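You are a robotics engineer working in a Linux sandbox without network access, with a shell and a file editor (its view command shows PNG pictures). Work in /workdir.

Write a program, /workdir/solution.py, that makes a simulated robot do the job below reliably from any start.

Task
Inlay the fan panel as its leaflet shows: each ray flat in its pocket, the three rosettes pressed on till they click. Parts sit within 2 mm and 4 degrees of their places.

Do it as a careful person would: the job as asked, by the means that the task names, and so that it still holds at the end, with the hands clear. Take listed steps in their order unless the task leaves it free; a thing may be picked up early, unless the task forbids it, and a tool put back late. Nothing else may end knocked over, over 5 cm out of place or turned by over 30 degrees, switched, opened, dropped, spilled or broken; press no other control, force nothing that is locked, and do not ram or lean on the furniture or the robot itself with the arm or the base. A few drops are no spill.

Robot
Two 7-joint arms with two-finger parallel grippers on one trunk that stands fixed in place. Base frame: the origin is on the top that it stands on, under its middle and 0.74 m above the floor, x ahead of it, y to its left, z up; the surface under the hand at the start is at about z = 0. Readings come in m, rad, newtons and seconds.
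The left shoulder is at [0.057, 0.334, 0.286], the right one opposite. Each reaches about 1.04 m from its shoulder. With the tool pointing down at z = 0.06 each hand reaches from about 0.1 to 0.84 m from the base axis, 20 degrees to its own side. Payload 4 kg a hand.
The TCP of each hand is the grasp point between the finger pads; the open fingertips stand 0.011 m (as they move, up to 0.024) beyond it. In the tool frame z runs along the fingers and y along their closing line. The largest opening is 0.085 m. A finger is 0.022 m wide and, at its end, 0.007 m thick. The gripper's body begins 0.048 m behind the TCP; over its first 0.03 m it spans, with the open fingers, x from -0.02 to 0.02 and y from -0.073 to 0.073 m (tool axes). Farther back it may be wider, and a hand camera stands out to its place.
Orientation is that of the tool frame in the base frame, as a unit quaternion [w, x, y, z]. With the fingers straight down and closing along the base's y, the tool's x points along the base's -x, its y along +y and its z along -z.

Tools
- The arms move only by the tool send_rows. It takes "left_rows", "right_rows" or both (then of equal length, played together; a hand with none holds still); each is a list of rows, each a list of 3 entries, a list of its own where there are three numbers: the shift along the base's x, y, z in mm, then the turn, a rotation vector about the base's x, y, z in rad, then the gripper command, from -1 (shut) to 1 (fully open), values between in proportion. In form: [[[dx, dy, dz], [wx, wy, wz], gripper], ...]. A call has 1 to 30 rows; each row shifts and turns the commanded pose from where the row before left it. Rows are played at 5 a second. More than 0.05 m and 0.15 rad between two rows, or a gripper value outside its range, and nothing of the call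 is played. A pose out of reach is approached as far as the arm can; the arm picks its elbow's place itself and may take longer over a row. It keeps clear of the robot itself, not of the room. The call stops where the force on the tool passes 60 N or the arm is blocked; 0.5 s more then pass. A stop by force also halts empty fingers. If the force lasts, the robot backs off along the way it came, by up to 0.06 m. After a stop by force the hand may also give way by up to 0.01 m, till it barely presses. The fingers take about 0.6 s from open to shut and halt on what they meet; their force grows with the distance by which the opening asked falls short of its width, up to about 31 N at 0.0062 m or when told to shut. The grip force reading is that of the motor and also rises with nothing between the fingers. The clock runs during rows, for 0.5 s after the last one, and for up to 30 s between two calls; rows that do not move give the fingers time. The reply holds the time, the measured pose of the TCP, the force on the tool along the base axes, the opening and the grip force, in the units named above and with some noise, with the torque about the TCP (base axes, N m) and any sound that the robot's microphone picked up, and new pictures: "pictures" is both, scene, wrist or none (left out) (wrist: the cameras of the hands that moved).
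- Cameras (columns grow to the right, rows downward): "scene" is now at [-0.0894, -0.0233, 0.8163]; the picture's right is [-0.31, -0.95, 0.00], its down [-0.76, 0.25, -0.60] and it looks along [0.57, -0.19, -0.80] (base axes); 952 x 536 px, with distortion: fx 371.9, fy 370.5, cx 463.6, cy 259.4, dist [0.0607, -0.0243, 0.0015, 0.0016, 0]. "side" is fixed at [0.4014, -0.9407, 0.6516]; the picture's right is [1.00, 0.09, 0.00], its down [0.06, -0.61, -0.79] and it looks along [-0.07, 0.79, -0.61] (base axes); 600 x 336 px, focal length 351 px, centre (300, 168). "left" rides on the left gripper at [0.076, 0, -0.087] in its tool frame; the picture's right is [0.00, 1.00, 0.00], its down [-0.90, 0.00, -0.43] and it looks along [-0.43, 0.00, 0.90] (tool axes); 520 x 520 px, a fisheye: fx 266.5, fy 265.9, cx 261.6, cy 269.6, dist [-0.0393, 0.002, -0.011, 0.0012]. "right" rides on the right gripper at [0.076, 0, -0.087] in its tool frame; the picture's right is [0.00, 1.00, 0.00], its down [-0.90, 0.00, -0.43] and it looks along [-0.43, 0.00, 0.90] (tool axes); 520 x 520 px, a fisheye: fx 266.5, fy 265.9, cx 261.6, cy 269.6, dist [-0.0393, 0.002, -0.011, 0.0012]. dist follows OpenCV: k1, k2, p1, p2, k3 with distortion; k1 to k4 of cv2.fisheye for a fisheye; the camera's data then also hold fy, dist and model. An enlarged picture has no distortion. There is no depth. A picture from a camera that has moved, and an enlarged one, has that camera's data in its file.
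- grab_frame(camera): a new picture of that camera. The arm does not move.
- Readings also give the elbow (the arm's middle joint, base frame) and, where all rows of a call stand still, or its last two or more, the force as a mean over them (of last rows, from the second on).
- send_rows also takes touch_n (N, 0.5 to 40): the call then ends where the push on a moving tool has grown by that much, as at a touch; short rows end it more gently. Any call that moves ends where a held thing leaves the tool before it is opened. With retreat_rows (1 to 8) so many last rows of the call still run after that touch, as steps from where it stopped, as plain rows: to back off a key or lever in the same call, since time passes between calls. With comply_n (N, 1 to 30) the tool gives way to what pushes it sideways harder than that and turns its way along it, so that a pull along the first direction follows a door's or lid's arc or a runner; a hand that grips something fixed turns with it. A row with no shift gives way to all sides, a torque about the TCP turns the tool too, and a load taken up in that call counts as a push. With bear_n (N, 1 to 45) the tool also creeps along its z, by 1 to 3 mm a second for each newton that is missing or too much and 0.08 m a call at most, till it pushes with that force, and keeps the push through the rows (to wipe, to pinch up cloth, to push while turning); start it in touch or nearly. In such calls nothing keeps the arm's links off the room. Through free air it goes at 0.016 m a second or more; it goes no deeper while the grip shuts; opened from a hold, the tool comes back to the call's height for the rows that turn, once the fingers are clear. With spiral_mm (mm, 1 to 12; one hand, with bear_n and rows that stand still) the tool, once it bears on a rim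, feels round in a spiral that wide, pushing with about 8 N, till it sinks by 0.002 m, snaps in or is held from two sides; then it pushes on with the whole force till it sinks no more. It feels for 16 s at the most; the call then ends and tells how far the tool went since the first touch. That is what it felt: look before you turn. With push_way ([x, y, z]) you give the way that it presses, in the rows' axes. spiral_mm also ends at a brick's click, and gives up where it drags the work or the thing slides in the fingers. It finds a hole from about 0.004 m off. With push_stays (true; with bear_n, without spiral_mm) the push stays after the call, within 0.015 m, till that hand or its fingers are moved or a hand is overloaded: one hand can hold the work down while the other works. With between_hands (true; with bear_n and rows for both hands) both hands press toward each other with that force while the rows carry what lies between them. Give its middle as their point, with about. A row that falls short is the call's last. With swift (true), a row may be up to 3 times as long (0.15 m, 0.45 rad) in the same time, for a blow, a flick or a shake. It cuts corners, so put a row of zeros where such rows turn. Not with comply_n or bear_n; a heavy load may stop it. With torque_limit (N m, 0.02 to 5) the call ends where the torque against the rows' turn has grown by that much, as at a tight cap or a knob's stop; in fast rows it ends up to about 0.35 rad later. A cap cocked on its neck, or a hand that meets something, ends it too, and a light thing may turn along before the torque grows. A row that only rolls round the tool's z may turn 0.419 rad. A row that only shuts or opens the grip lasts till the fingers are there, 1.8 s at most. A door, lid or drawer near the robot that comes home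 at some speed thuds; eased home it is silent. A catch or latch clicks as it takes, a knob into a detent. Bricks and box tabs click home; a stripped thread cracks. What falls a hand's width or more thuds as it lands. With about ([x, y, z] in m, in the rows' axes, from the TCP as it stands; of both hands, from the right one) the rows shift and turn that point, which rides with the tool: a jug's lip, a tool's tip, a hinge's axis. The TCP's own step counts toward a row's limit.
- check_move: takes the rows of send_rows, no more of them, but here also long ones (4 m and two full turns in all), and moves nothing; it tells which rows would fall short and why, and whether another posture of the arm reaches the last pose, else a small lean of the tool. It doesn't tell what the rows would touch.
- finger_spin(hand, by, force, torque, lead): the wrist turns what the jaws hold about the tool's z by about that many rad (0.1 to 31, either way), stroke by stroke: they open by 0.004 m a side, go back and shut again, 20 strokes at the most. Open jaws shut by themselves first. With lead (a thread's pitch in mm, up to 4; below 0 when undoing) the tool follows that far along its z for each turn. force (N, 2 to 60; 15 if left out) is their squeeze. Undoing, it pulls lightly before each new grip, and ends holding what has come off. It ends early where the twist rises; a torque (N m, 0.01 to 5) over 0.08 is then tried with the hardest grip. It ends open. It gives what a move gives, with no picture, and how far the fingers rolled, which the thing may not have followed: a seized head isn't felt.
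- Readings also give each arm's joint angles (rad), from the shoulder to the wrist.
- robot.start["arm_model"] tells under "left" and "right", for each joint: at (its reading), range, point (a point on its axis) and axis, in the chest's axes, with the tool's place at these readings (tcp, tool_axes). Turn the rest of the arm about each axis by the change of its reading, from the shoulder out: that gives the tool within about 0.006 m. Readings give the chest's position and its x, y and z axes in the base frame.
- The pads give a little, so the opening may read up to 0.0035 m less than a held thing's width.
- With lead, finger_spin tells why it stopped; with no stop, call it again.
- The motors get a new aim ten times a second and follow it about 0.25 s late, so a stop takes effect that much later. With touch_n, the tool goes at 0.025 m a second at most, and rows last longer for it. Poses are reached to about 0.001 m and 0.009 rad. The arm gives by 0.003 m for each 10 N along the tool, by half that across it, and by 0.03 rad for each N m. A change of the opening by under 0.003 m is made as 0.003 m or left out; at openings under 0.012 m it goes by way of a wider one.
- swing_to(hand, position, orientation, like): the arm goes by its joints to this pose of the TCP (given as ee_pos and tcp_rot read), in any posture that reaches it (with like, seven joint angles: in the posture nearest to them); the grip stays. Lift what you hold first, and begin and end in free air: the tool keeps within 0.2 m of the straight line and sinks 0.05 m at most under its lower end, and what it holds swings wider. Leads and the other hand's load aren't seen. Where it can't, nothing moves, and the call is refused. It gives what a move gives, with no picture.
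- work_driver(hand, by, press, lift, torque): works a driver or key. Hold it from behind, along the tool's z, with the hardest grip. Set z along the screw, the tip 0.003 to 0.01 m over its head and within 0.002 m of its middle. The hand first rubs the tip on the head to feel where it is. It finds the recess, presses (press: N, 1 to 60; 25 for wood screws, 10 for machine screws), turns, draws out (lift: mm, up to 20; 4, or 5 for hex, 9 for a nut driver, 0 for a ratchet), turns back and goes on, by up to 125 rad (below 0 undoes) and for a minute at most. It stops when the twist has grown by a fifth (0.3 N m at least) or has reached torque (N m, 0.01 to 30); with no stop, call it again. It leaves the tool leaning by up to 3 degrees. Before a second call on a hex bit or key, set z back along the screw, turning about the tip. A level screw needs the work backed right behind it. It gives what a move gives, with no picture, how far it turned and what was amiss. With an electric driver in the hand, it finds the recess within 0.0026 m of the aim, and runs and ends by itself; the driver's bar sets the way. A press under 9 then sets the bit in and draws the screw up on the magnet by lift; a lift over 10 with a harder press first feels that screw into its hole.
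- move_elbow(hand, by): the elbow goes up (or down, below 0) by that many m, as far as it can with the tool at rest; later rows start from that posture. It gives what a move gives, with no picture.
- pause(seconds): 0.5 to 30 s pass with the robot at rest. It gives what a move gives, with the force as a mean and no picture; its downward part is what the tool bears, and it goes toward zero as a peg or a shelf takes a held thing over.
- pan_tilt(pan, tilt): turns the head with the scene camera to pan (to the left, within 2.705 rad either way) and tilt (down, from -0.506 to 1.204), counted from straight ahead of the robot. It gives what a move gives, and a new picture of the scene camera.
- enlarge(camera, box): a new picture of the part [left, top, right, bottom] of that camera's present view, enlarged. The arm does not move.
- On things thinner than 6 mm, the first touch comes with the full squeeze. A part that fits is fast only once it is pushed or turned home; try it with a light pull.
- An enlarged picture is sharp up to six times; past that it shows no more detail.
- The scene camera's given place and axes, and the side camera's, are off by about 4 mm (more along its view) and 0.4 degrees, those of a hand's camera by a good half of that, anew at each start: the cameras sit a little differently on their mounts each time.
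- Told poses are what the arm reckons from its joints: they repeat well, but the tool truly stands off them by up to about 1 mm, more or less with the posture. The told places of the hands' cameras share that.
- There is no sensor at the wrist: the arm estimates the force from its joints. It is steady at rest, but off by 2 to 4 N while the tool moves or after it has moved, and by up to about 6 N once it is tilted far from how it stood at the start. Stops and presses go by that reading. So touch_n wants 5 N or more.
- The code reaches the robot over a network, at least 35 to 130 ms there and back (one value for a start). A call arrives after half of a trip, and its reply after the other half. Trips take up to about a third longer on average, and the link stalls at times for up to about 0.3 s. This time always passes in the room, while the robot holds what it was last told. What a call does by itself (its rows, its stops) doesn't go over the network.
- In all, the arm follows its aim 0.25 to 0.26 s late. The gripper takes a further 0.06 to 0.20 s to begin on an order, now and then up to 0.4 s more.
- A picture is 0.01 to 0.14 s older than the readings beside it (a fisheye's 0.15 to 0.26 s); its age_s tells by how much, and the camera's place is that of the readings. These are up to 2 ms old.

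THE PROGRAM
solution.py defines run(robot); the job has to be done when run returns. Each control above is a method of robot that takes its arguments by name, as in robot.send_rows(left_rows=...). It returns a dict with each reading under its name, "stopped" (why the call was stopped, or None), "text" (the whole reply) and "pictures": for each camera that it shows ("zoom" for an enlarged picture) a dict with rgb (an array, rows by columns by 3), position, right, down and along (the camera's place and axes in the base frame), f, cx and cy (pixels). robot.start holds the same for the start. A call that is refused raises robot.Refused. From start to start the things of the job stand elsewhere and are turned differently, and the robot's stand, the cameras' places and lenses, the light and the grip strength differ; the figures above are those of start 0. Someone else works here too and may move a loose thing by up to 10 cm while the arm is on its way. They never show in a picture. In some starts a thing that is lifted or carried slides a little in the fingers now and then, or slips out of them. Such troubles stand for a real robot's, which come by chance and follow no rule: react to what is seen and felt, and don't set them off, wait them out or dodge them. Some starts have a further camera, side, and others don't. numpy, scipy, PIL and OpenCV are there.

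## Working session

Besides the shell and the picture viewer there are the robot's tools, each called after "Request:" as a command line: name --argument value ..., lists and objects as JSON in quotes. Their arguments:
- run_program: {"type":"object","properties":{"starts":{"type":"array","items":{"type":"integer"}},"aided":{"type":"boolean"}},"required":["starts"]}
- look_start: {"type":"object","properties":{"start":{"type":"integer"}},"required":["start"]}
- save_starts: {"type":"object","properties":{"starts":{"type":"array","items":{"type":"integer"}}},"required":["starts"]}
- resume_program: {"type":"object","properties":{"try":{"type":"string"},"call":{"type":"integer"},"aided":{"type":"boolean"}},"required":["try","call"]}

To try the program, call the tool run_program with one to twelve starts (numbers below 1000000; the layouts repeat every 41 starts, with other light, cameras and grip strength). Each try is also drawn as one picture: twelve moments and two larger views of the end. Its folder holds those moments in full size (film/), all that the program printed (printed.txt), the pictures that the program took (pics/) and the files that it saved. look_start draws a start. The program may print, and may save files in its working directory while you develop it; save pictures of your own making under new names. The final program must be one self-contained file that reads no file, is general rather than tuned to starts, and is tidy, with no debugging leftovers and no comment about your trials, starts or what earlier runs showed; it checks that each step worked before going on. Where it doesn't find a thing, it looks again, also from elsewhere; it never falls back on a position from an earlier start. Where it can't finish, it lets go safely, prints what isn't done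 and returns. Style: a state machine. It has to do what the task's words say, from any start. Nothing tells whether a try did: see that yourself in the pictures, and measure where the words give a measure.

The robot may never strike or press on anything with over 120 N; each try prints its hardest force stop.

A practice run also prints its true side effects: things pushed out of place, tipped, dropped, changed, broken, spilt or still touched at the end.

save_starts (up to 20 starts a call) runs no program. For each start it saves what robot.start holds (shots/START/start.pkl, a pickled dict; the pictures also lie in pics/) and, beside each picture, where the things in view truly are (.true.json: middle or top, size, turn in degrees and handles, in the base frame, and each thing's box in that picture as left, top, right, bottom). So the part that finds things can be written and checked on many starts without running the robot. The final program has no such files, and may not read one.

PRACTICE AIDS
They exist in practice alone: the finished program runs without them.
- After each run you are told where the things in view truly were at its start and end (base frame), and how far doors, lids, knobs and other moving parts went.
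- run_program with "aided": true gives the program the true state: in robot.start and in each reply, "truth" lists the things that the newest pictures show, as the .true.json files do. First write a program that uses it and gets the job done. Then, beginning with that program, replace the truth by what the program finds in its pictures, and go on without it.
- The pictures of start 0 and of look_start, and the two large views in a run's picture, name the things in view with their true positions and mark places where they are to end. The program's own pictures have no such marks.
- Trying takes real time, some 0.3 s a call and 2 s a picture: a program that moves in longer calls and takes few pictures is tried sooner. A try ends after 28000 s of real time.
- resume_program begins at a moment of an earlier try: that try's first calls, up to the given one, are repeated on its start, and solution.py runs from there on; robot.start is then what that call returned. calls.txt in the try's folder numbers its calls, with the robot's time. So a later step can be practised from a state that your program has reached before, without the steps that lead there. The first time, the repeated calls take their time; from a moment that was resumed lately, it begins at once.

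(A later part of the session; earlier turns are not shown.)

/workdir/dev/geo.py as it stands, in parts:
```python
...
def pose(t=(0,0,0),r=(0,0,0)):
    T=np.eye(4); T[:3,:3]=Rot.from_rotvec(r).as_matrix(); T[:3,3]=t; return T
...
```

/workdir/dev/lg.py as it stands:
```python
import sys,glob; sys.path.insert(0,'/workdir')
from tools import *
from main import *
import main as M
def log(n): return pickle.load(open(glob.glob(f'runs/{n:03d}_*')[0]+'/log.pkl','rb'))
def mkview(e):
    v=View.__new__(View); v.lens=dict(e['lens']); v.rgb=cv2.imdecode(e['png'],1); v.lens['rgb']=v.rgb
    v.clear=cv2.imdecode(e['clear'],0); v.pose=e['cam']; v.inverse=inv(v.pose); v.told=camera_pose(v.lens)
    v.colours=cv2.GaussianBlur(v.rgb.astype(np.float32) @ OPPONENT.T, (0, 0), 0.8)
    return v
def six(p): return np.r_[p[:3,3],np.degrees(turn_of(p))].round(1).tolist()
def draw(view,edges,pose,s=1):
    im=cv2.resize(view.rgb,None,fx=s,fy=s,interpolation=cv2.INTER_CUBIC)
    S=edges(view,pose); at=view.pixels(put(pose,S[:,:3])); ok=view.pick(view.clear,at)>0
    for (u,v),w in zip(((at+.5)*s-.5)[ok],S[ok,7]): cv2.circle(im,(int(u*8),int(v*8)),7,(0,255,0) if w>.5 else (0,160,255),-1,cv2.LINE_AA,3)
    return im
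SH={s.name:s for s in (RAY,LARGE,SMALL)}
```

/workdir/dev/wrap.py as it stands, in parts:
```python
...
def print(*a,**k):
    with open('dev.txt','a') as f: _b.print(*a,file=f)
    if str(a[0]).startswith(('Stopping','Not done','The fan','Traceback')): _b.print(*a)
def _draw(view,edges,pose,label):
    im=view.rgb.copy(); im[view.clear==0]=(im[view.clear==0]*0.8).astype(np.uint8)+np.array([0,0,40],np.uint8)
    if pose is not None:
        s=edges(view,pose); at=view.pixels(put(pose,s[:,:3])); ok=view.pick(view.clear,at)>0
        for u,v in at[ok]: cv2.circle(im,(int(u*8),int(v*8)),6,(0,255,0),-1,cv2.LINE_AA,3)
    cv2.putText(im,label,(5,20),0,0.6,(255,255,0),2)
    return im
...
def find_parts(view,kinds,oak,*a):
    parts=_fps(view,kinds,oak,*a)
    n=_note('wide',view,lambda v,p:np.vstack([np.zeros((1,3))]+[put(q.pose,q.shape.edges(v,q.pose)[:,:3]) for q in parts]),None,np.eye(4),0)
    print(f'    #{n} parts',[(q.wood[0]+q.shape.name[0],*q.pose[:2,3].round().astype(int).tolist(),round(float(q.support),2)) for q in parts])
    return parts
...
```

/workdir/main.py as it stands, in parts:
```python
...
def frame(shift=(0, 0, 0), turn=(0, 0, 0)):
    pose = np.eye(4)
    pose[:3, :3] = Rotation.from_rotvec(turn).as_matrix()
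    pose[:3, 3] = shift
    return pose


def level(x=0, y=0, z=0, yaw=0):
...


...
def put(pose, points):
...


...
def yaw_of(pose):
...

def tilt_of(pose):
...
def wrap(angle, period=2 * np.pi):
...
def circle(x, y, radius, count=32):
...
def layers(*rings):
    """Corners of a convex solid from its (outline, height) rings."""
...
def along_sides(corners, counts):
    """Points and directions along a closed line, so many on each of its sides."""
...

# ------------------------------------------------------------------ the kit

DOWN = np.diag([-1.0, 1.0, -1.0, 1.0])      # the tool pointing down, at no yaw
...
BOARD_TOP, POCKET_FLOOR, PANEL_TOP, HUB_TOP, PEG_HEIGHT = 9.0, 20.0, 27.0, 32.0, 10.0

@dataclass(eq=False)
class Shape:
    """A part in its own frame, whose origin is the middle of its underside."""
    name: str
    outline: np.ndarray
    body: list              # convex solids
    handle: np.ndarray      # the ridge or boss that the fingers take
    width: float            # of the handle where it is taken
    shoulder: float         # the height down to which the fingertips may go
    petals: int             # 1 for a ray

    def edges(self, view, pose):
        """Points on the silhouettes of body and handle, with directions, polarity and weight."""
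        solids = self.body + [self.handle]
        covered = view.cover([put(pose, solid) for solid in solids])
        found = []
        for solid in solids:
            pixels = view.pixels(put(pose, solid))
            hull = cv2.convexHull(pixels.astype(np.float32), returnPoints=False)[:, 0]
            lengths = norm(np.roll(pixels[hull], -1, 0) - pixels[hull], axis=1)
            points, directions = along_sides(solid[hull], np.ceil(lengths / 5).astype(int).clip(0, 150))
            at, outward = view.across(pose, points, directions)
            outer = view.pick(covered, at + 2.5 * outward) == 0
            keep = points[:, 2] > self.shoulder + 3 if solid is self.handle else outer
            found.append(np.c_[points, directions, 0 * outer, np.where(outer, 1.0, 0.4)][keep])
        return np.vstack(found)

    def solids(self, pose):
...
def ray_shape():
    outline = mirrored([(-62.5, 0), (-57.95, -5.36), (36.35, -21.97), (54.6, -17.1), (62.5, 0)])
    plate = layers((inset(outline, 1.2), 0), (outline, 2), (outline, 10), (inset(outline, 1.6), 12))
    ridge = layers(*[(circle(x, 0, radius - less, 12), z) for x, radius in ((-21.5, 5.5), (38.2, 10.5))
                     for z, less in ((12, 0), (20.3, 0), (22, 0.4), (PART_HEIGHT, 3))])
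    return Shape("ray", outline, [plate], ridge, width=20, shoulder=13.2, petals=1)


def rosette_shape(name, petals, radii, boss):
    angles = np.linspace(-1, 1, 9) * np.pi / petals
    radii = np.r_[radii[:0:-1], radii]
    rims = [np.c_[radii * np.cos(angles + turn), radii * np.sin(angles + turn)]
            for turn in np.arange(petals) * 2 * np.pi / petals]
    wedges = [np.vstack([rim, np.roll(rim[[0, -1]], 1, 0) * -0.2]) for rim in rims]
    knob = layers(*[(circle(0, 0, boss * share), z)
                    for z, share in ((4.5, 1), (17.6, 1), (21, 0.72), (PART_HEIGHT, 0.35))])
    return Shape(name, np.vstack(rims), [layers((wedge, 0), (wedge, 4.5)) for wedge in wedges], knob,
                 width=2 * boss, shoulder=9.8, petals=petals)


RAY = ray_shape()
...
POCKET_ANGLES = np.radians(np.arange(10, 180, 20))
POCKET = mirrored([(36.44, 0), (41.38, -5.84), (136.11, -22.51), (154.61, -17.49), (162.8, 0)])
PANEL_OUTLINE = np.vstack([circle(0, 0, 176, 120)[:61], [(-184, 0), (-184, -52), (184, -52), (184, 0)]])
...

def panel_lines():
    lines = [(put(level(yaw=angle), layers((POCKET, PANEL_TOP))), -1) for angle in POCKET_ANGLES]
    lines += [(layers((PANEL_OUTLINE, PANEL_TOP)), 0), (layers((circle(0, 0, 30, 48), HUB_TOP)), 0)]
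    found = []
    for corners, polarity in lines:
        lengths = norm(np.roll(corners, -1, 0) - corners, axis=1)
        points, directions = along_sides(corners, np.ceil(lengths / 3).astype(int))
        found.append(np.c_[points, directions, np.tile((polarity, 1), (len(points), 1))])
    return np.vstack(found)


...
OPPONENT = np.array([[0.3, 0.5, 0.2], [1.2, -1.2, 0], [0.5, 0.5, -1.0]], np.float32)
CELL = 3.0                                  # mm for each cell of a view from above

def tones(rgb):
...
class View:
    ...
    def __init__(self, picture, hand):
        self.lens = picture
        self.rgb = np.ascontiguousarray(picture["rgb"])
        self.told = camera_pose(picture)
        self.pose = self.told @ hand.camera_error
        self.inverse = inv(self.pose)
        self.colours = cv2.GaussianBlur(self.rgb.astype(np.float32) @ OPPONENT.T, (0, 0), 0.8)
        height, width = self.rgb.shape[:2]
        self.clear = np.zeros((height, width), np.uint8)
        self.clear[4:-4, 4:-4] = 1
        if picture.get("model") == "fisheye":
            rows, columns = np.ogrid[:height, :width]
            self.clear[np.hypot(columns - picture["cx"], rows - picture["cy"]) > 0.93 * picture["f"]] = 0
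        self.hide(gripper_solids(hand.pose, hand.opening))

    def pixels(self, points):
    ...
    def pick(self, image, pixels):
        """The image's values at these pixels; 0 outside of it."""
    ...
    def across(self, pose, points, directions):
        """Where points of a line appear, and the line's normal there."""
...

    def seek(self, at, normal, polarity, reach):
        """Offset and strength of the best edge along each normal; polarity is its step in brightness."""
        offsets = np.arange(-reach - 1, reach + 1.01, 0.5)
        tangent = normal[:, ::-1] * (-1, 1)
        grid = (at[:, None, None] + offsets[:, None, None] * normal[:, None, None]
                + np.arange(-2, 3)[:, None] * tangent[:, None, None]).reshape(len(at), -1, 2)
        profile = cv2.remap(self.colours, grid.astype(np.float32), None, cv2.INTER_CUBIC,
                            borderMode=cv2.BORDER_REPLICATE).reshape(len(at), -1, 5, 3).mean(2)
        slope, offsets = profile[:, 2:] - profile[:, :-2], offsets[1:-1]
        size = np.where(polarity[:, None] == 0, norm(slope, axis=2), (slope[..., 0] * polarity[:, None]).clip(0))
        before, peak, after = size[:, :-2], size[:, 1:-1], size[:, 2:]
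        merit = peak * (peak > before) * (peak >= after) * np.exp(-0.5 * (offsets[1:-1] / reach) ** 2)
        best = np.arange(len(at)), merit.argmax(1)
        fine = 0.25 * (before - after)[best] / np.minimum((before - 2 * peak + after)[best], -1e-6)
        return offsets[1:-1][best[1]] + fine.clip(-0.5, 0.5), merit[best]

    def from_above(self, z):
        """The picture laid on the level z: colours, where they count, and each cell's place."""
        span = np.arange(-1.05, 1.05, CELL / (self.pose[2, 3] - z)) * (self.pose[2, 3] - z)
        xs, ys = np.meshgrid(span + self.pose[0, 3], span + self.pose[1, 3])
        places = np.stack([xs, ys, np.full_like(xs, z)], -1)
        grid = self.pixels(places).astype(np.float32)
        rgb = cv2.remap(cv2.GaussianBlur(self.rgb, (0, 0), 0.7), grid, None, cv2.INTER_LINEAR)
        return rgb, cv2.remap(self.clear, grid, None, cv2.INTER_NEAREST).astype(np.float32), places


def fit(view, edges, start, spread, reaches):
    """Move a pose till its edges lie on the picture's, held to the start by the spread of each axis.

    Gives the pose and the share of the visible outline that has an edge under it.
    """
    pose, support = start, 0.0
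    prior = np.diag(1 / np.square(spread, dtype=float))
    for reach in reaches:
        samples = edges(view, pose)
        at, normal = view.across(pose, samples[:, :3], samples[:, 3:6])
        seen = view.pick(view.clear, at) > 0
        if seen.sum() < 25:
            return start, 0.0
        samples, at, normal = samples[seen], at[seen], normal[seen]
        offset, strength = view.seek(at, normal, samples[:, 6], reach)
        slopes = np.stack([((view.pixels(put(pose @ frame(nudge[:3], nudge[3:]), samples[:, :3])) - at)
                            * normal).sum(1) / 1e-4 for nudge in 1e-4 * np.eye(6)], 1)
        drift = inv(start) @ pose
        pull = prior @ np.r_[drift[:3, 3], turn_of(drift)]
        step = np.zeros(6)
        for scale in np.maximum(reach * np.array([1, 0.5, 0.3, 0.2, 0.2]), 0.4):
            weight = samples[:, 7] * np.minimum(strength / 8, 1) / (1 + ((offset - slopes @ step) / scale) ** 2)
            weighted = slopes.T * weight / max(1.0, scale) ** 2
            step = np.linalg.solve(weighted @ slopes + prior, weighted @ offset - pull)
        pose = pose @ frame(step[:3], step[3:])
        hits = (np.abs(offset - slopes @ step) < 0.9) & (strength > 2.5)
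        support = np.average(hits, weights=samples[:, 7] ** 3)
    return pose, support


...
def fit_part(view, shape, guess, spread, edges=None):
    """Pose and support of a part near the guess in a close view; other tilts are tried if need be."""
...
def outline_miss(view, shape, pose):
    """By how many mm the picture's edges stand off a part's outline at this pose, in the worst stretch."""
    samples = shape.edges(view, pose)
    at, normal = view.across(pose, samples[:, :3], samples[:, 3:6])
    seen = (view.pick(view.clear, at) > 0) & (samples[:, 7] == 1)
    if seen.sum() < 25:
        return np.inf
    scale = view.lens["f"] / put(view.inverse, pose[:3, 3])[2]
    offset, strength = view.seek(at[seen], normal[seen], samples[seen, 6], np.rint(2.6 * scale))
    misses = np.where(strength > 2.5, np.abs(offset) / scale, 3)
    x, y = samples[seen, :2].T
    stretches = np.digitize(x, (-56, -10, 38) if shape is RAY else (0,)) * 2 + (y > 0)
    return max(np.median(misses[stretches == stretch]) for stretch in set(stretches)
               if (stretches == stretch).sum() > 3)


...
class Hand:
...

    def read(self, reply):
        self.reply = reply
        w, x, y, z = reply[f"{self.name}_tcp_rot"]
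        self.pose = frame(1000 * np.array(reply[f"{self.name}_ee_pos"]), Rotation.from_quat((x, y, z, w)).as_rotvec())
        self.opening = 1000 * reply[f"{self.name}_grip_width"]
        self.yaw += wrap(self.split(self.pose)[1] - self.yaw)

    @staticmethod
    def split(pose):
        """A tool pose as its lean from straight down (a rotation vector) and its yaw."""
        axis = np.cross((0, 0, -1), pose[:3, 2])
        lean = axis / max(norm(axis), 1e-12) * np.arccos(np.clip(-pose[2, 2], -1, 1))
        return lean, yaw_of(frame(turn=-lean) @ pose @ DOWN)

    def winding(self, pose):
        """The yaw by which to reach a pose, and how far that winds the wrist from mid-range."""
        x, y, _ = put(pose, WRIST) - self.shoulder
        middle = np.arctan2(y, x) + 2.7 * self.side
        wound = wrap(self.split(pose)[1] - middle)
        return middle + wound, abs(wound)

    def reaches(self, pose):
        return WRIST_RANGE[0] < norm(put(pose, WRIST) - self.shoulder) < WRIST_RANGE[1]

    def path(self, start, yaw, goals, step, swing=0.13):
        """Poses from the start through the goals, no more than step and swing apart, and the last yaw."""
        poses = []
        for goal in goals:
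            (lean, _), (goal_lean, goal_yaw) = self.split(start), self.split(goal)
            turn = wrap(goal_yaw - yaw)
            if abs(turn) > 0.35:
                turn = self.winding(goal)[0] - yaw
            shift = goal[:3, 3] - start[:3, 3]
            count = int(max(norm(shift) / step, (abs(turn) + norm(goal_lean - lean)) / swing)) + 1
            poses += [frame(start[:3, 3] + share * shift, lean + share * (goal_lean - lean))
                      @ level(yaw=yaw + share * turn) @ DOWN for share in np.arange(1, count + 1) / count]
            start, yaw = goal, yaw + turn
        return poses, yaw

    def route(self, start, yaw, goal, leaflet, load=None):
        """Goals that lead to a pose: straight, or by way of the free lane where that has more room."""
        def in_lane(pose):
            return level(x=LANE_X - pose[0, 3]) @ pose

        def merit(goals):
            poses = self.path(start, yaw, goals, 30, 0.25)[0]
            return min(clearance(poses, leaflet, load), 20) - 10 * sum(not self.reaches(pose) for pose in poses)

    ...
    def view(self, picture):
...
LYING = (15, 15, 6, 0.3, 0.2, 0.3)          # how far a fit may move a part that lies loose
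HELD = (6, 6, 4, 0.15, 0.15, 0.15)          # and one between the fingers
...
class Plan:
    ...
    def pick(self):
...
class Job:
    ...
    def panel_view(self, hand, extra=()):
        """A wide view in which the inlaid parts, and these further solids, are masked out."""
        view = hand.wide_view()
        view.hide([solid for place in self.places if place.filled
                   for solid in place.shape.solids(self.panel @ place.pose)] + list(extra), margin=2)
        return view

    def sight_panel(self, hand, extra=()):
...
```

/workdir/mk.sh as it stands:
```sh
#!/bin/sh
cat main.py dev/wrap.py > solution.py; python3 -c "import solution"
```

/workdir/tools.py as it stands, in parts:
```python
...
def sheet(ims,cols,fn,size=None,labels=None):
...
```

View /workdir/v.png

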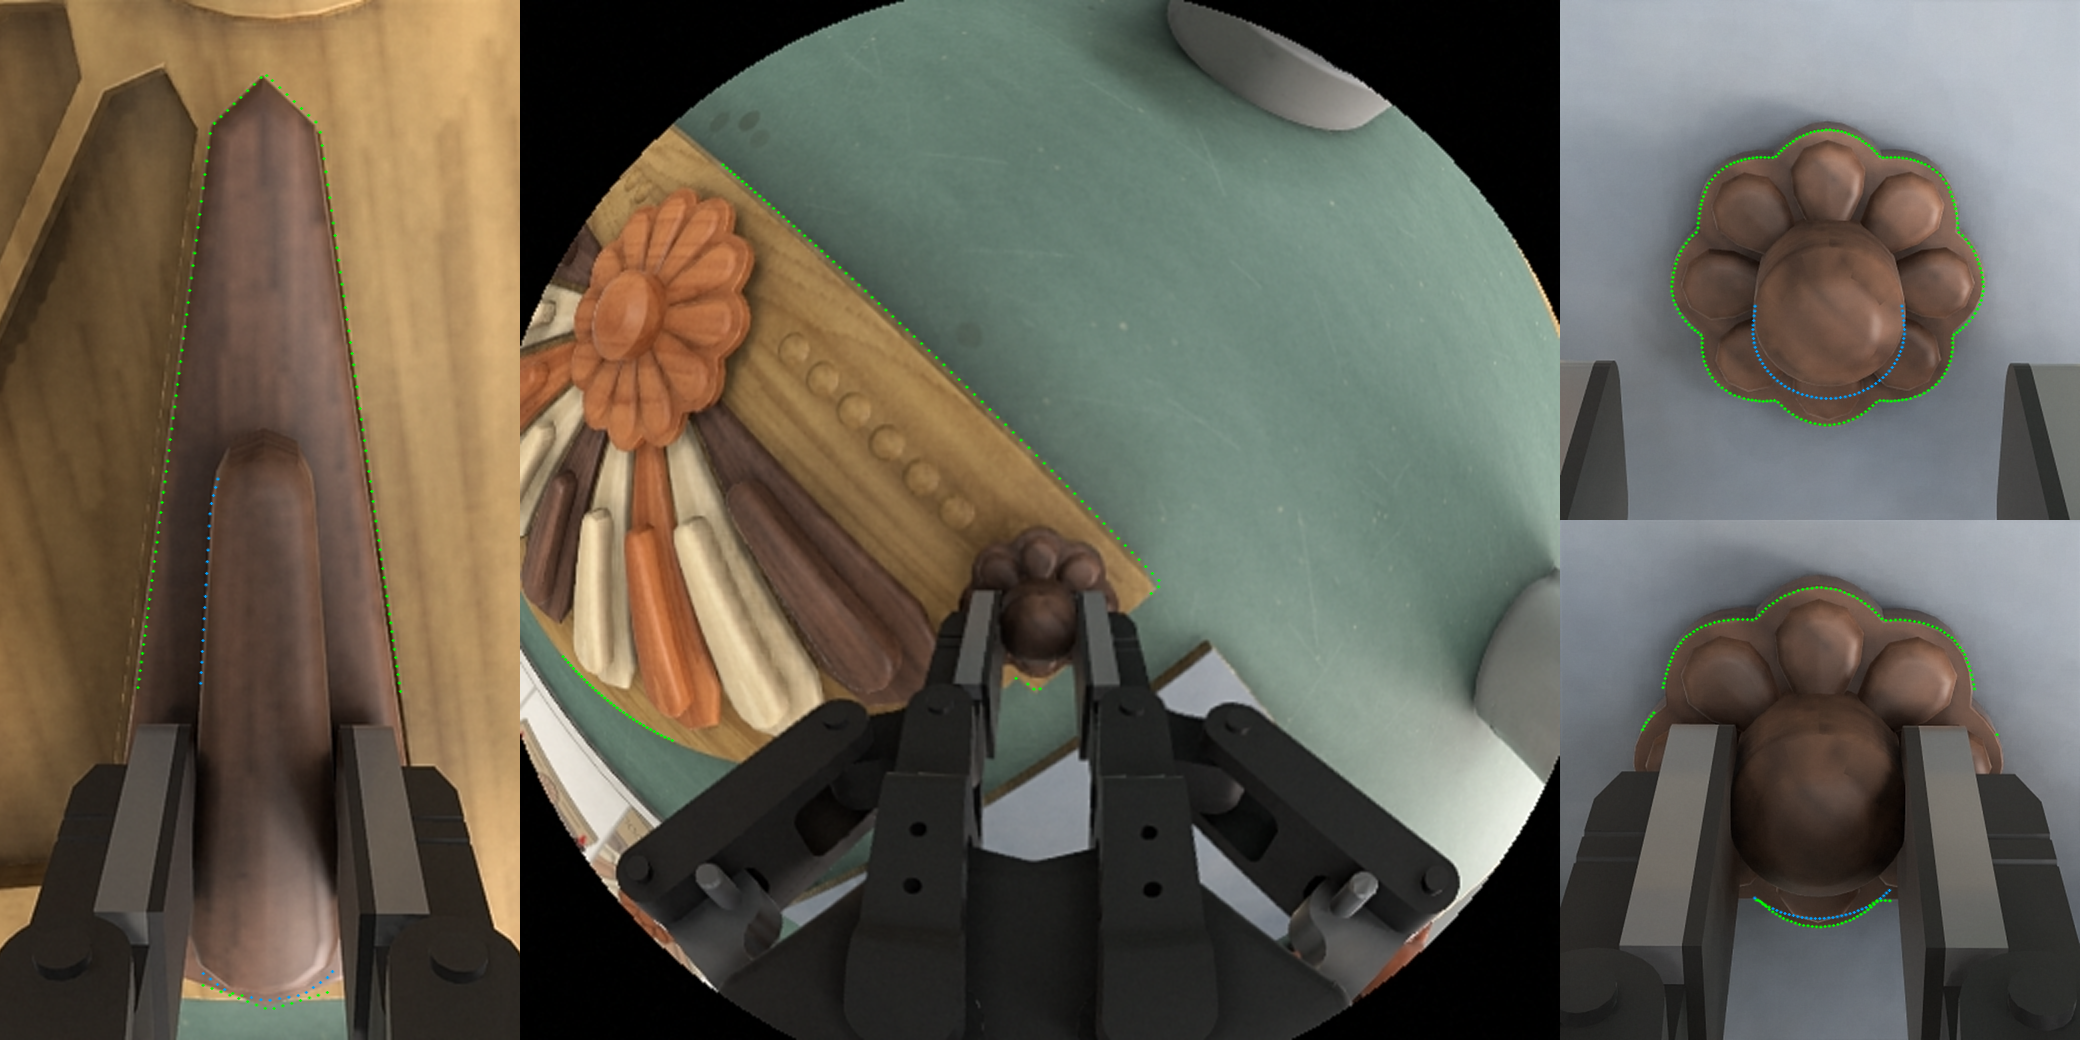

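```bash
cd /workdir; cat > dev/x.py <<'E'
from lg import *
L=log(10); ims=[]
for n in (38,137,133,105):
    v=mkview(L[n]); t=tones(cv2.GaussianBlur(v.rgb.astype(np.float32),(0,0),1.0))
    ims.append(np.clip(np.stack([(t[...,1]+.1)*400,(t[...,2]-0.)*300,0*t[...,0]+100],-1),0,255).astype(np.uint8))
for n in (38,137,133,105):
    v=mkview(L[n]); t=tones(cv2.GaussianBlur(v.rgb.astype(np.float32),(0,0),1.0))
    g=np.sqrt(sum(cv2.Sobel(t[...,k],-1,a,b)**2 for k in(1,2) for a,b in((0,1),(1,0))))/4
    ims.append(np.repeat(np.clip(g*1500,0,255).astype(np.uint8)[...,None],3,2))
sheet(ims,4,'v.png')
E
python3 dev/x.py
```

```text
(no output)
```

View /workdir/v.png

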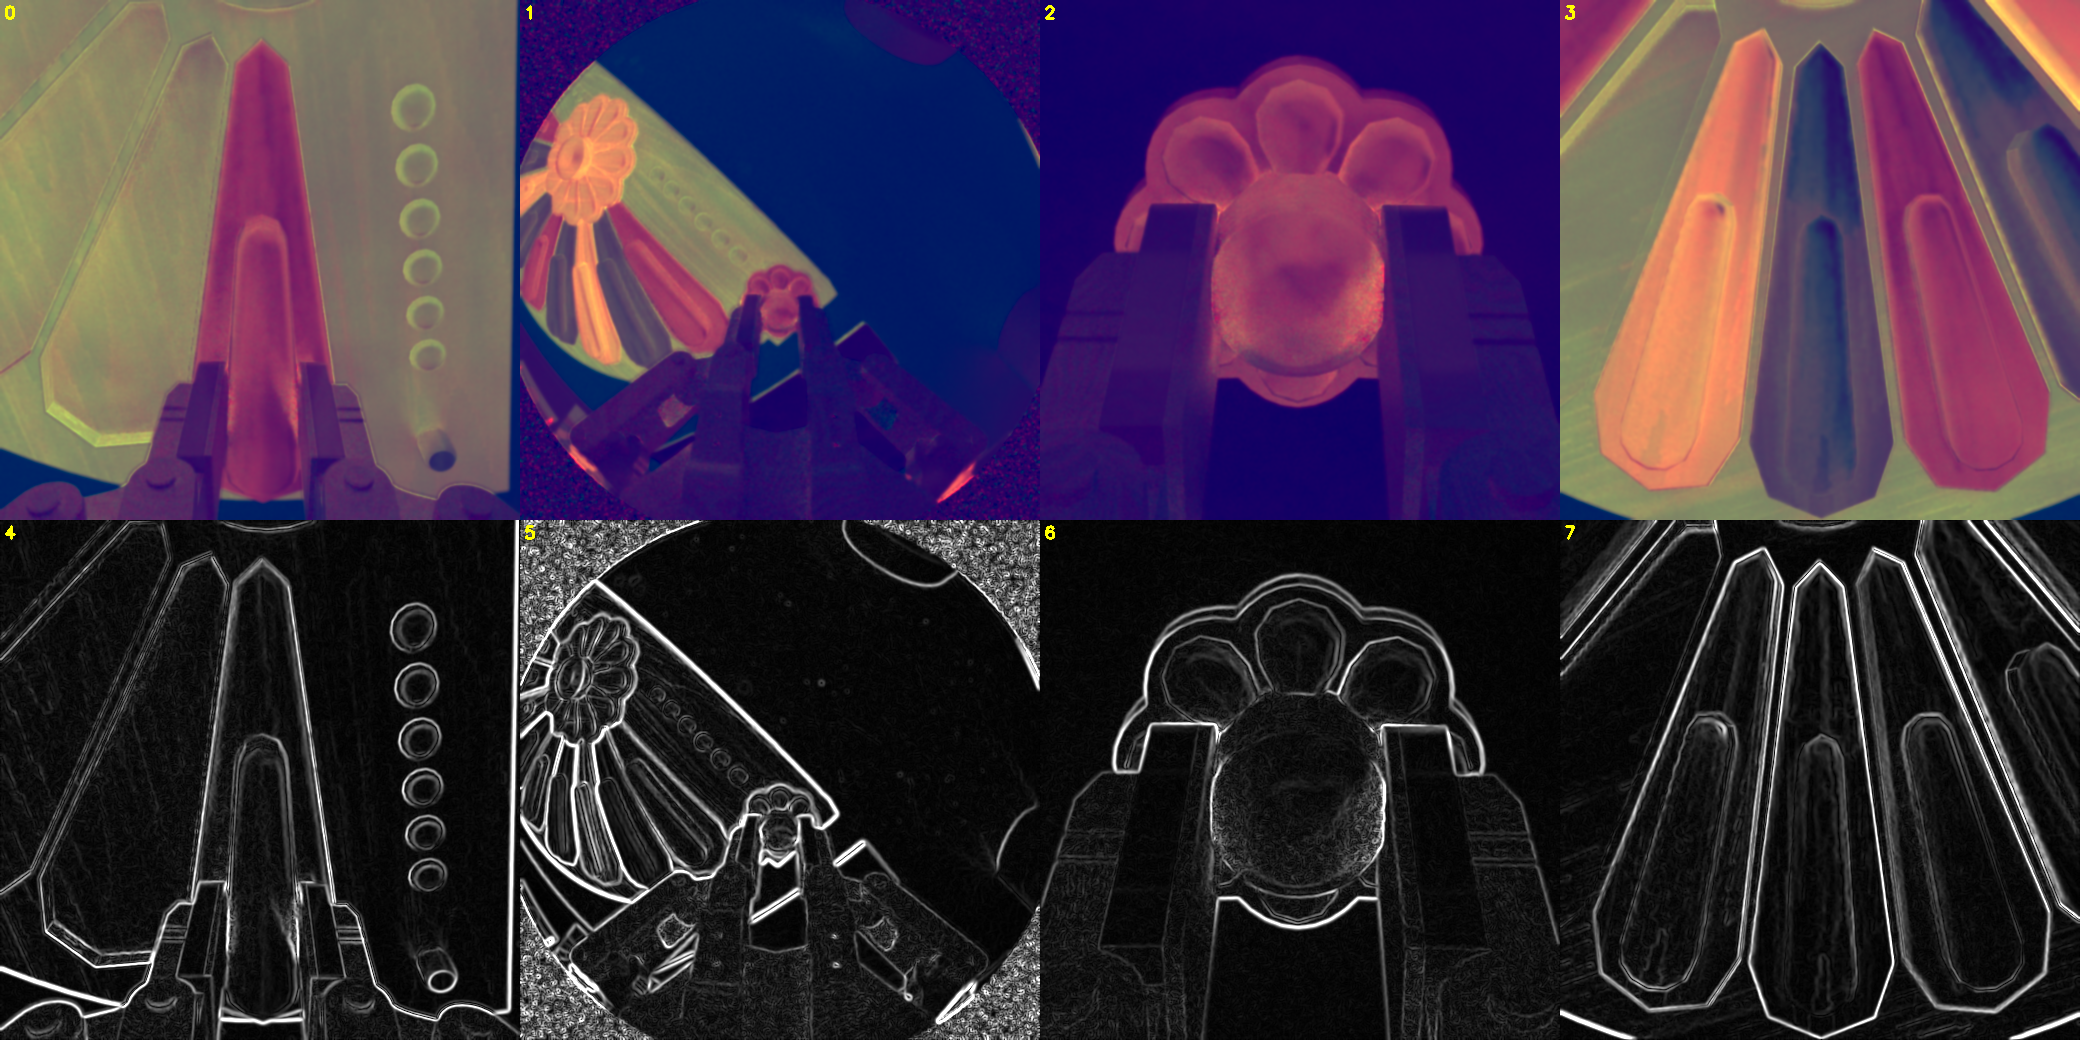

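```bash
cd /workdir; cp main.py dev/main_v1.py; python3 - <<'E'
s=open('main.py').read()

# ---- edge samples as a small class
s=s.replace('''# ------------------------------------------------------------------ the kit
''','''ANY, DARKER_INSIDE, NEW_MATERIAL = range(3)     # what marks an edge in a picture
EDGE = np.dtype([("point", float, 3), ("direction", float, 3), ("kind", int), ("wall", float), ("weight", float)])


def edge_samples(points, directions, kind, wall=0.0, weight=1.0):
    """Points on an edge; wall is the height of a face that rises from it to a second edge."""
    samples = np.zeros(len(points), EDGE)
    for name, value in zip(EDGE.names, (points, directions, kind, wall, weight)):
        samples[name] = value
    return samples


# ------------------------------------------------------------------ the kit
''')
s=s.replace('''    body: list              # convex solids
''','''    body: list              # convex solids
    wall: float             # the height of the body's upright side
''')
s=s.replace('''"""Points on the silhouettes of body and handle, with directions, polarity and weight."""''','''"""Samples of the silhouettes of body and handle."""''')
s=s.replace('''            keep = points[:, 2] > self.shoulder + 3 if solid is self.handle else outer
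            found.append(np.c_[points, directions, 0 * outer, np.where(outer, 1.0, 0.4)][keep])
        return np.vstack(found)
''','''            samples = edge_samples(points, directions, np.where(outer, NEW_MATERIAL, ANY),
                                   (self.wall - points[:, 2]).clip(0), np.where(outer, 1.0, 0.4))
            found.append(samples[points[:, 2] > self.shoulder + 3 if solid is self.handle else outer])
        return np.concatenate(found)
''')
s=s.replace('Shape("ray", outline, [plate], ridge,','Shape("ray", outline, [plate], 10, ridge,')
s=s.replace("for wedge in wedges], knob,","for wedge in wedges], 4.5, knob,")
a=s.index('def panel_lines():'); b=s.index('@dataclass(eq=False)\nclass Place')
s=s[:a]+'''def rim_samples(corners, kind):
    lengths = norm(np.roll(corners, -1, 0) - corners, axis=1)
    return edge_samples(*along_sides(corners, np.ceil(lengths / 3).astype(int)), kind)


POCKET_RIMS = [rim_samples(put(level(yaw=angle), layers((POCKET, PANEL_TOP))), DARKER_INSIDE)
               for angle in POCKET_ANGLES]
HUB_RIM = rim_samples(layers((circle(0, 0, 30, 48), HUB_TOP)), ANY)
PANEL_RIM = rim_samples(layers((PANEL_OUTLINE, PANEL_TOP)), NEW_MATERIAL)


def panel_edges(view, pose):
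    """Samples of the rims of hub and pockets, and of the panel's silhouette."""
    rim = PANEL_RIM.copy()
    facing = np.cross(rim["direction"], put(inv(pose), view.pose[:3, 3]) - rim["point"])[:, 2] < 0
    rim["point"][facing, 2], rim["wall"][facing] = 0, PANEL_TOP
    return np.concatenate(POCKET_RIMS + [HUB_RIM, rim])


'''+s[b:]

s=s.replace('''        self.colours = cv2.GaussianBlur(self.rgb.astype(np.float32) @ OPPONENT.T, (0, 0), 0.8)
''','''        self.colours = cv2.GaussianBlur(self.rgb.astype(np.float32) @ OPPONENT.T, (0, 0), 0.8)
        self.hues = cv2.GaussianBlur(np.ascontiguousarray(tones(self.rgb)[..., 1:]), (0, 0), 1.1)
''')
a=s.index('    def seek(self'); b=s.index('    def from_above(')
s=s[:a]+'''    @staticmethod
    def slopes(image, at, normal, offsets):
        """The image's change along each normal, at each of the offsets."""
        tangent = normal[:, ::-1] * (-1, 1)
        offsets = np.r_[offsets[0] - 0.5, offsets, offsets[-1] + 0.5]
        grid = (at[:, None, None] + offsets[:, None, None] * normal[:, None, None]
                + np.arange(-2, 3)[:, None] * tangent[:, None, None]).reshape(len(at), -1, 2)
        profile = cv2.remap(image, grid.astype(np.float32), None, cv2.INTER_CUBIC,
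                            borderMode=cv2.BORDER_REPLICATE).reshape(len(at), len(offsets), 5, -1).mean(2)
        return profile[:, 2:] - profile[:, :-2]

    def seek(self, pose, samples, reach):
        """The samples in sight, with their pixels, their normals, and the offset and strength of their edges."""
        at, normal = self.across(pose, samples["point"], samples["direction"])
        seen = self.pick(self.clear, at) > 0
        samples, at, normal = samples[seen], at[seen], normal[seen]
        if len(samples) < 25:
            return None
        offsets = np.arange(-reach - 0.5, reach + 0.51, 0.5)
        kind = samples["kind"][:, None]
        slope = self.slopes(self.colours, at, normal, offsets)
        size = np.where(kind == DARKER_INSIDE, (-slope[..., 0]).clip(0), norm(slope, axis=2))
        wall_top = self.pixels(put(pose, samples["point"] + samples["wall"][:, None] * (0, 0, 1)))
        hue, second = (norm(self.slopes(self.hues, line, normal, offsets), axis=2) for line in (at, wall_top))
        merit = np.where(kind == NEW_MATERIAL, np.sqrt(size) * (hue + np.minimum(second, 2 * hue)), size)
        before, peak, after = size[:, :-2], size[:, 1:-1], size[:, 2:]
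        merit = merit[:, 1:-1] * (peak > before) * (peak >= after) * np.exp(-0.5 * (offsets[1:-1] / reach) ** 2)
        best = np.arange(len(at)), merit.argmax(1)
        fine = 0.25 * (before - after)[best] / np.minimum((before - 2 * peak + after)[best], -1e-6)
        real = (merit[best] > 0) & ((kind[:, 0] != NEW_MATERIAL) | (hue[:, 1:-1][best] > 0.012))
        return samples, at, normal, offsets[1:-1][best[1]] + fine.clip(-0.5, 0.5), peak[best] * real

'''+s[b:]
a=s.index('        samples = edges(view, pose)\n        at, normal = view.across'); b=s.index('        drift = inv(start) @ pose')
s=s[:a]+'''        found = view.seek(pose, edges(view, pose), reach)
        if found is None:
            return start, 0.0
        samples, at, normal, offset, strength = found
        slopes = np.stack([((view.pixels(put(pose @ nudge, samples["point"])) - at) * normal).sum(1) / 1e-4
                           for nudge in NUDGES], 1)
'''+s[b:]
s=s.replace("weight = samples[:, 7] * np.minimum(strength / 8, 1) / (1 + ((offset - slopes @ step) / scale) ** 2)","weight = samples[\"weight\"] * (strength / 8).clip(0, 1) / (1 + ((offset - slopes @ step) / scale) ** 2)")
s=s.replace("weights=samples[:, 7] ** 3","weights=samples[\"weight\"] ** 3")
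s=s.replace('''CELL = 3.0 ''','''NUDGES = [frame(nudge[:3], nudge[3:]) for nudge in 1e-4 * np.eye(6)]
CELL = 3.0 ''')
a=s.index('    samples = shape.edges(view, pose)\n    at, normal = view.across(pose, samples[:, :3], samples[:, 3:6])\n    seen = (view'); b=s.index('    stretches = np.digitize')
s=s[:a]+'''    samples = shape.edges(view, pose)
    scale = view.lens["f"] / put(view.inverse, pose[:3, 3])[2]
    found = view.seek(pose, samples[samples["kind"] == NEW_MATERIAL], np.rint(2.6 * scale))
    if found is None:
        return np.inf
    samples, _, _, offset, strength = found
    misses = np.where(strength > 2.5, np.abs(offset) / scale, 3)
    x, y, _ = samples["point"].T
'''+s[b:]
open('main.py','w').write(s)

w=open('dev/wrap.py').read()
w=w.replace("s=edges(view,pose); at=view.pixels(put(pose,s[:,:3]))","s=edges(view,pose); at=view.pixels(put(pose,s['point'] if s.dtype.names else s))")
w=w.replace("q.shape.edges(v,q.pose)[:,:3]","q.shape.edges(v,q.pose)['point']")
open('dev/wrap.py','w').write(w)
w=open('dev/lg.py').read()
w=w.replace("S[:,:3]","S['point']").replace("S[ok,7]","S['weight'][ok]")
w=w.replace("    return v\n","    v.hues = cv2.GaussianBlur(np.ascontiguousarray(tones(v.rgb)[..., 1:]), (0, 0), 1.1)\n    return v\n",1)
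open('dev/lg.py','w').write(w)
E
cat > dev/t_fit.py <<'E'
from lg import *
import time
for r in map(int,sys.argv[1:]):
  L=log(r); prev=None
  for n,e in enumerate(L):
    if e['kind'] in SH and e['state']!='check':
        v=mkview(e); sh=SH[e['kind']]; t=time.time()
        if e['state']=='approach':
            p,s=fit_part(v,sh,e['guess'],LYING); prev=None
            print(f"\n{n} {sh.name[:5]} loose z {p[2,3]:.1f} tilt {np.degrees(tilt_of(p)):.1f} s {s:.2f}",end=' | '); last=p
        else:
            H=e['hand']['pose']; g=last if prev is None else H@prev
            p,s=fit_part(v,sh,g,HELD); cur=inv(H)@p
            d=six(inv(g)@p); print(f"{n}:{s:.2f}",d if prev is not None else f'z {p[2,3]:.1f} t {np.degrees(tilt_of(p)):.1f}',end=' '); prev=cur
    elif e['kind'] in SH: print(f"\n   {n} miss {outline_miss(mkview(e),SH[e['kind']],e['guess']):.2f}",end='')
E
python3 dev/t_fit.py 10
```

```text
10 ray loose z 7.5 tilt 6.8 s 0.96 | 11:0.90 z 8.6 t 4.6 12:0.95 [0.0, 0.2, -0.7, 0.9, -0.9, -0.0] 14:0.95 [0.2, -0.1, -1.1, -0.1, -1.1, 0.0] 16:0.91 [-0.1, 0.0, 0.2, -0.0, 0.1, -0.0] 18:0.94 [-0.0, 0.1, 0.1, 0.2, 0.1, 0.0] 20:0.92 [0.0, 0.0, 0.1, 0.0, 0.1, 0.0] 
   23 miss 0.84
24 ray loose z 7.8 tilt 0.2 s 0.87 | 25:0.92 z 8.4 t 2.0 26:0.88 [0.1, 0.2, 0.2, 1.2, -0.2, 0.0] 28:0.89 [0.1, -0.0, 0.2, 0.2, -0.0, -0.0] 
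   31 miss 1.03
32 ray loose z 6.7 tilt 2.2 s 0.96 | 33:0.99 z 7.7 t 1.6 34:1.00 [-0.0, 0.0, 0.5, 0.2, 0.5, -0.1] 36:0.94 [-0.1, -0.3, 0.9, -0.7, 1.0, -0.1] 38:0.89 [-0.1, 0.1, 1.5, 0.3, 1.7, 0.0] 40:0.93 [-0.1, -0.1, -1.2, -0.2, -1.6, 0.1] 42:0.84 [0.3, 0.4, -1.1, 0.9, -1.1, -0.1] 44:0.86 [0.0, -0.4, 0.4, -0.8, 0.4, -0.1] 46:0.83 [-0.0, 0.2, -0.0, 0.5, 0.0, -0.0] 47:0.95 [-0.1, -0.2, 1.2, -0.6, 1.3, 0.1] 49:0.88 [0.1, -0.0, -0.9, -0.0, -0.8, -0.1] 51:0.84 [0.0, 0.0, 0.1, 0.0, -0.0, -0.0] 53:0.95 [-0.0, -0.1, 0.0, -0.2, 0.0, 0.1] 55:0.97 [0.1, 0.1, -0.7, 0.2, -0.8, -0.1] 
   58 miss 0.94
59 ray loose z 9.5 tilt 0.6 s 1.00 | 
60 ray loose z 9.4 tilt 0.4 s 1.00 | 61:0.97 z 9.4 t 0.4 62:0.99 [0.1, -0.0, -0.6, -0.0, -0.7, -0.1] 64:0.91 [-0.2, -0.0, -0.8, -0.0, -1.2, -0.0] 
   67 miss 0.79
68 ray loose z 10.1 tilt 0.5 s 1.00 | 69:0.97 z 9.9 t 1.1 70:0.92 [-0.0, -0.0, 1.2, -0.0, 1.3, -0.0] 72:0.94 [-0.1, -0.0, -1.5, -0.1, -2.0, -0.0] 74:0.94 [0.2, 0.0, 1.1, 0.1, 1.5, -0.0] 
   77 miss 0.86
78 ray loose z 9.0 tilt 0.4 s 1.00 | 79:0.97 z 9.4 t 0.5 80:0.98 [-0.1, 0.0, 0.2, -0.1, 0.1, -0.0] 82:0.97 [0.0, -0.0, -0.4, 0.0, -0.5, 0.0] 
   85 miss 0.66
86 ray loose z 9.2 tilt 0.3 s 0.99 | 87:0.99 z 9.1 t 0.2 88:0.97 [0.0, -0.0, 0.1, -0.1, 0.0, -0.0] 90:0.98 [0.0, 0.0, -0.1, 0.1, -0.0, 0.0] 92:0.99 [0.1, 0.0, -0.0, 0.0, -0.1, 0.0] 94:0.98 [-0.0, -0.0, -0.0, -0.0, 0.0, 0.0] 
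   97 miss 0.18
98 ray loose z 8.3 tilt 0.5 s 1.00 | 99:0.99 z 9.2 t 0.6 100:1.00 [0.1, -0.0, -0.6, 0.0, -0.6, -0.0] 102:0.97 [-0.0, 0.0, 0.4, 0.1, 0.4, 0.0] 
   105 miss 1.04
106 ray loose z 9.0 tilt 0.3 s 1.00 | 
107 ray loose z 9.0 tilt 0.2 s 1.00 | 108:0.99 z 9.0 t 0.3 109:0.97 [0.1, -0.0, 0.1, -0.3, 0.0, -0.0] 111:0.99 [0.0, -0.0, -0.0, -0.0, -0.0, 0.0] 
   114 miss 0.40
115 large loose z 9.2 tilt 0.1 s 1.00 | 116:1.00 z 9.3 t 1.1 117:0.97 [0.0, -0.1, -0.0, 0.1, 0.1, -0.0] 119:0.91 [0.0, 0.0, -0.0, -0.1, 0.0, -0.0] 
   122 miss 0.38
123 small loose z 8.4 tilt 0.1 s 0.95 | 124:0.93 z 9.0 t 0.6 125:0.97 [-0.0, 0.0, -0.0, -0.0, -0.0, 0.1] 127:0.91 [-0.0, -0.0, -0.0, -0.1, 0.1, 0.1] 
   130 miss 0.61
131 small loose z 8.6 tilt 0.3 s 0.92 | 
132 small loose z 8.8 tilt 0.2 s 0.92 | 133:0.96 z 9.2 t 0.3 134:0.98 [0.1, -0.0, -0.2, 0.1, 0.0, 0.0] 136:0.93 [-0.0, -0.0, -0.0, -0.0, 0.0, -0.0] 138:0.93 [0.0, 0.0, -0.0, -0.0, 0.0, -0.0] 
   141 miss 1.66
142 small loose z 34.8 tilt 23.3 s 0.87 | 
143 small loose z 34.8 tilt 23.6 s 0.87 | 144:0.75 z 35.3 t 23.4 145:0.96 [0.1, -0.0, -0.1, -0.4, -0.2, -0.1] 147:0.92 [-0.0, 0.0, 0.1, 0.4, 0.1, 0.2] 
   150 miss 0.70
```

```bash
cd /workdir; cat > dev/x.py <<'E'
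from lg import *
L=log(10); ims=[]
def strip(n,pose=None):
    e=L[n]; v=mkview(e); pose=e['guess'] if pose is None else pose
    S=RAY.edges(v,pose); S=S[S['kind']==NEW_MATERIAL]
    sc=v.lens['f']/put(v.inverse,pose[:3,3])[2]
    S,at,nm,off,st=v.seek(pose,S,np.rint(2.6*sc))
    o=np.arange(-16,16,.125); g=(at[:,None]+o[:,None]*nm[:,None]).astype(np.float32)
    im=cv2.remap(v.rgb,g,None,cv2.INTER_CUBIC); im=cv2.resize(im,(256,900),interpolation=cv2.INTER_NEAREST)
    for k,x in enumerate(off): cv2.circle(im,(int(128+8*x),int((k+.5)*900/len(off))),1,(0,255,0) if st[k]>2.5 else (255,0,0),-1)
    im[::6,128]=(0,0,255); print(n,sc)
    return im
flat=lambda p,z: level(*p[:2,3],z,yaw_of(p))
ims=[strip(32,flat(L[32]['pose'],9)),strip(24,flat(L[24]['pose'],9)),strip(36,L[36]['pose']),strip(58),strip(31),strip(77),strip(105)]
sheet(ims,7,'v.png')
E
python3 dev/x.py
```

```text
32 3.3727343184991487
24 3.572366188054172
36 3.661440332757389
58 3.5163342209131723
31 3.4305147485993728
77 3.3746823702878506
105 3.4180091556269883
```

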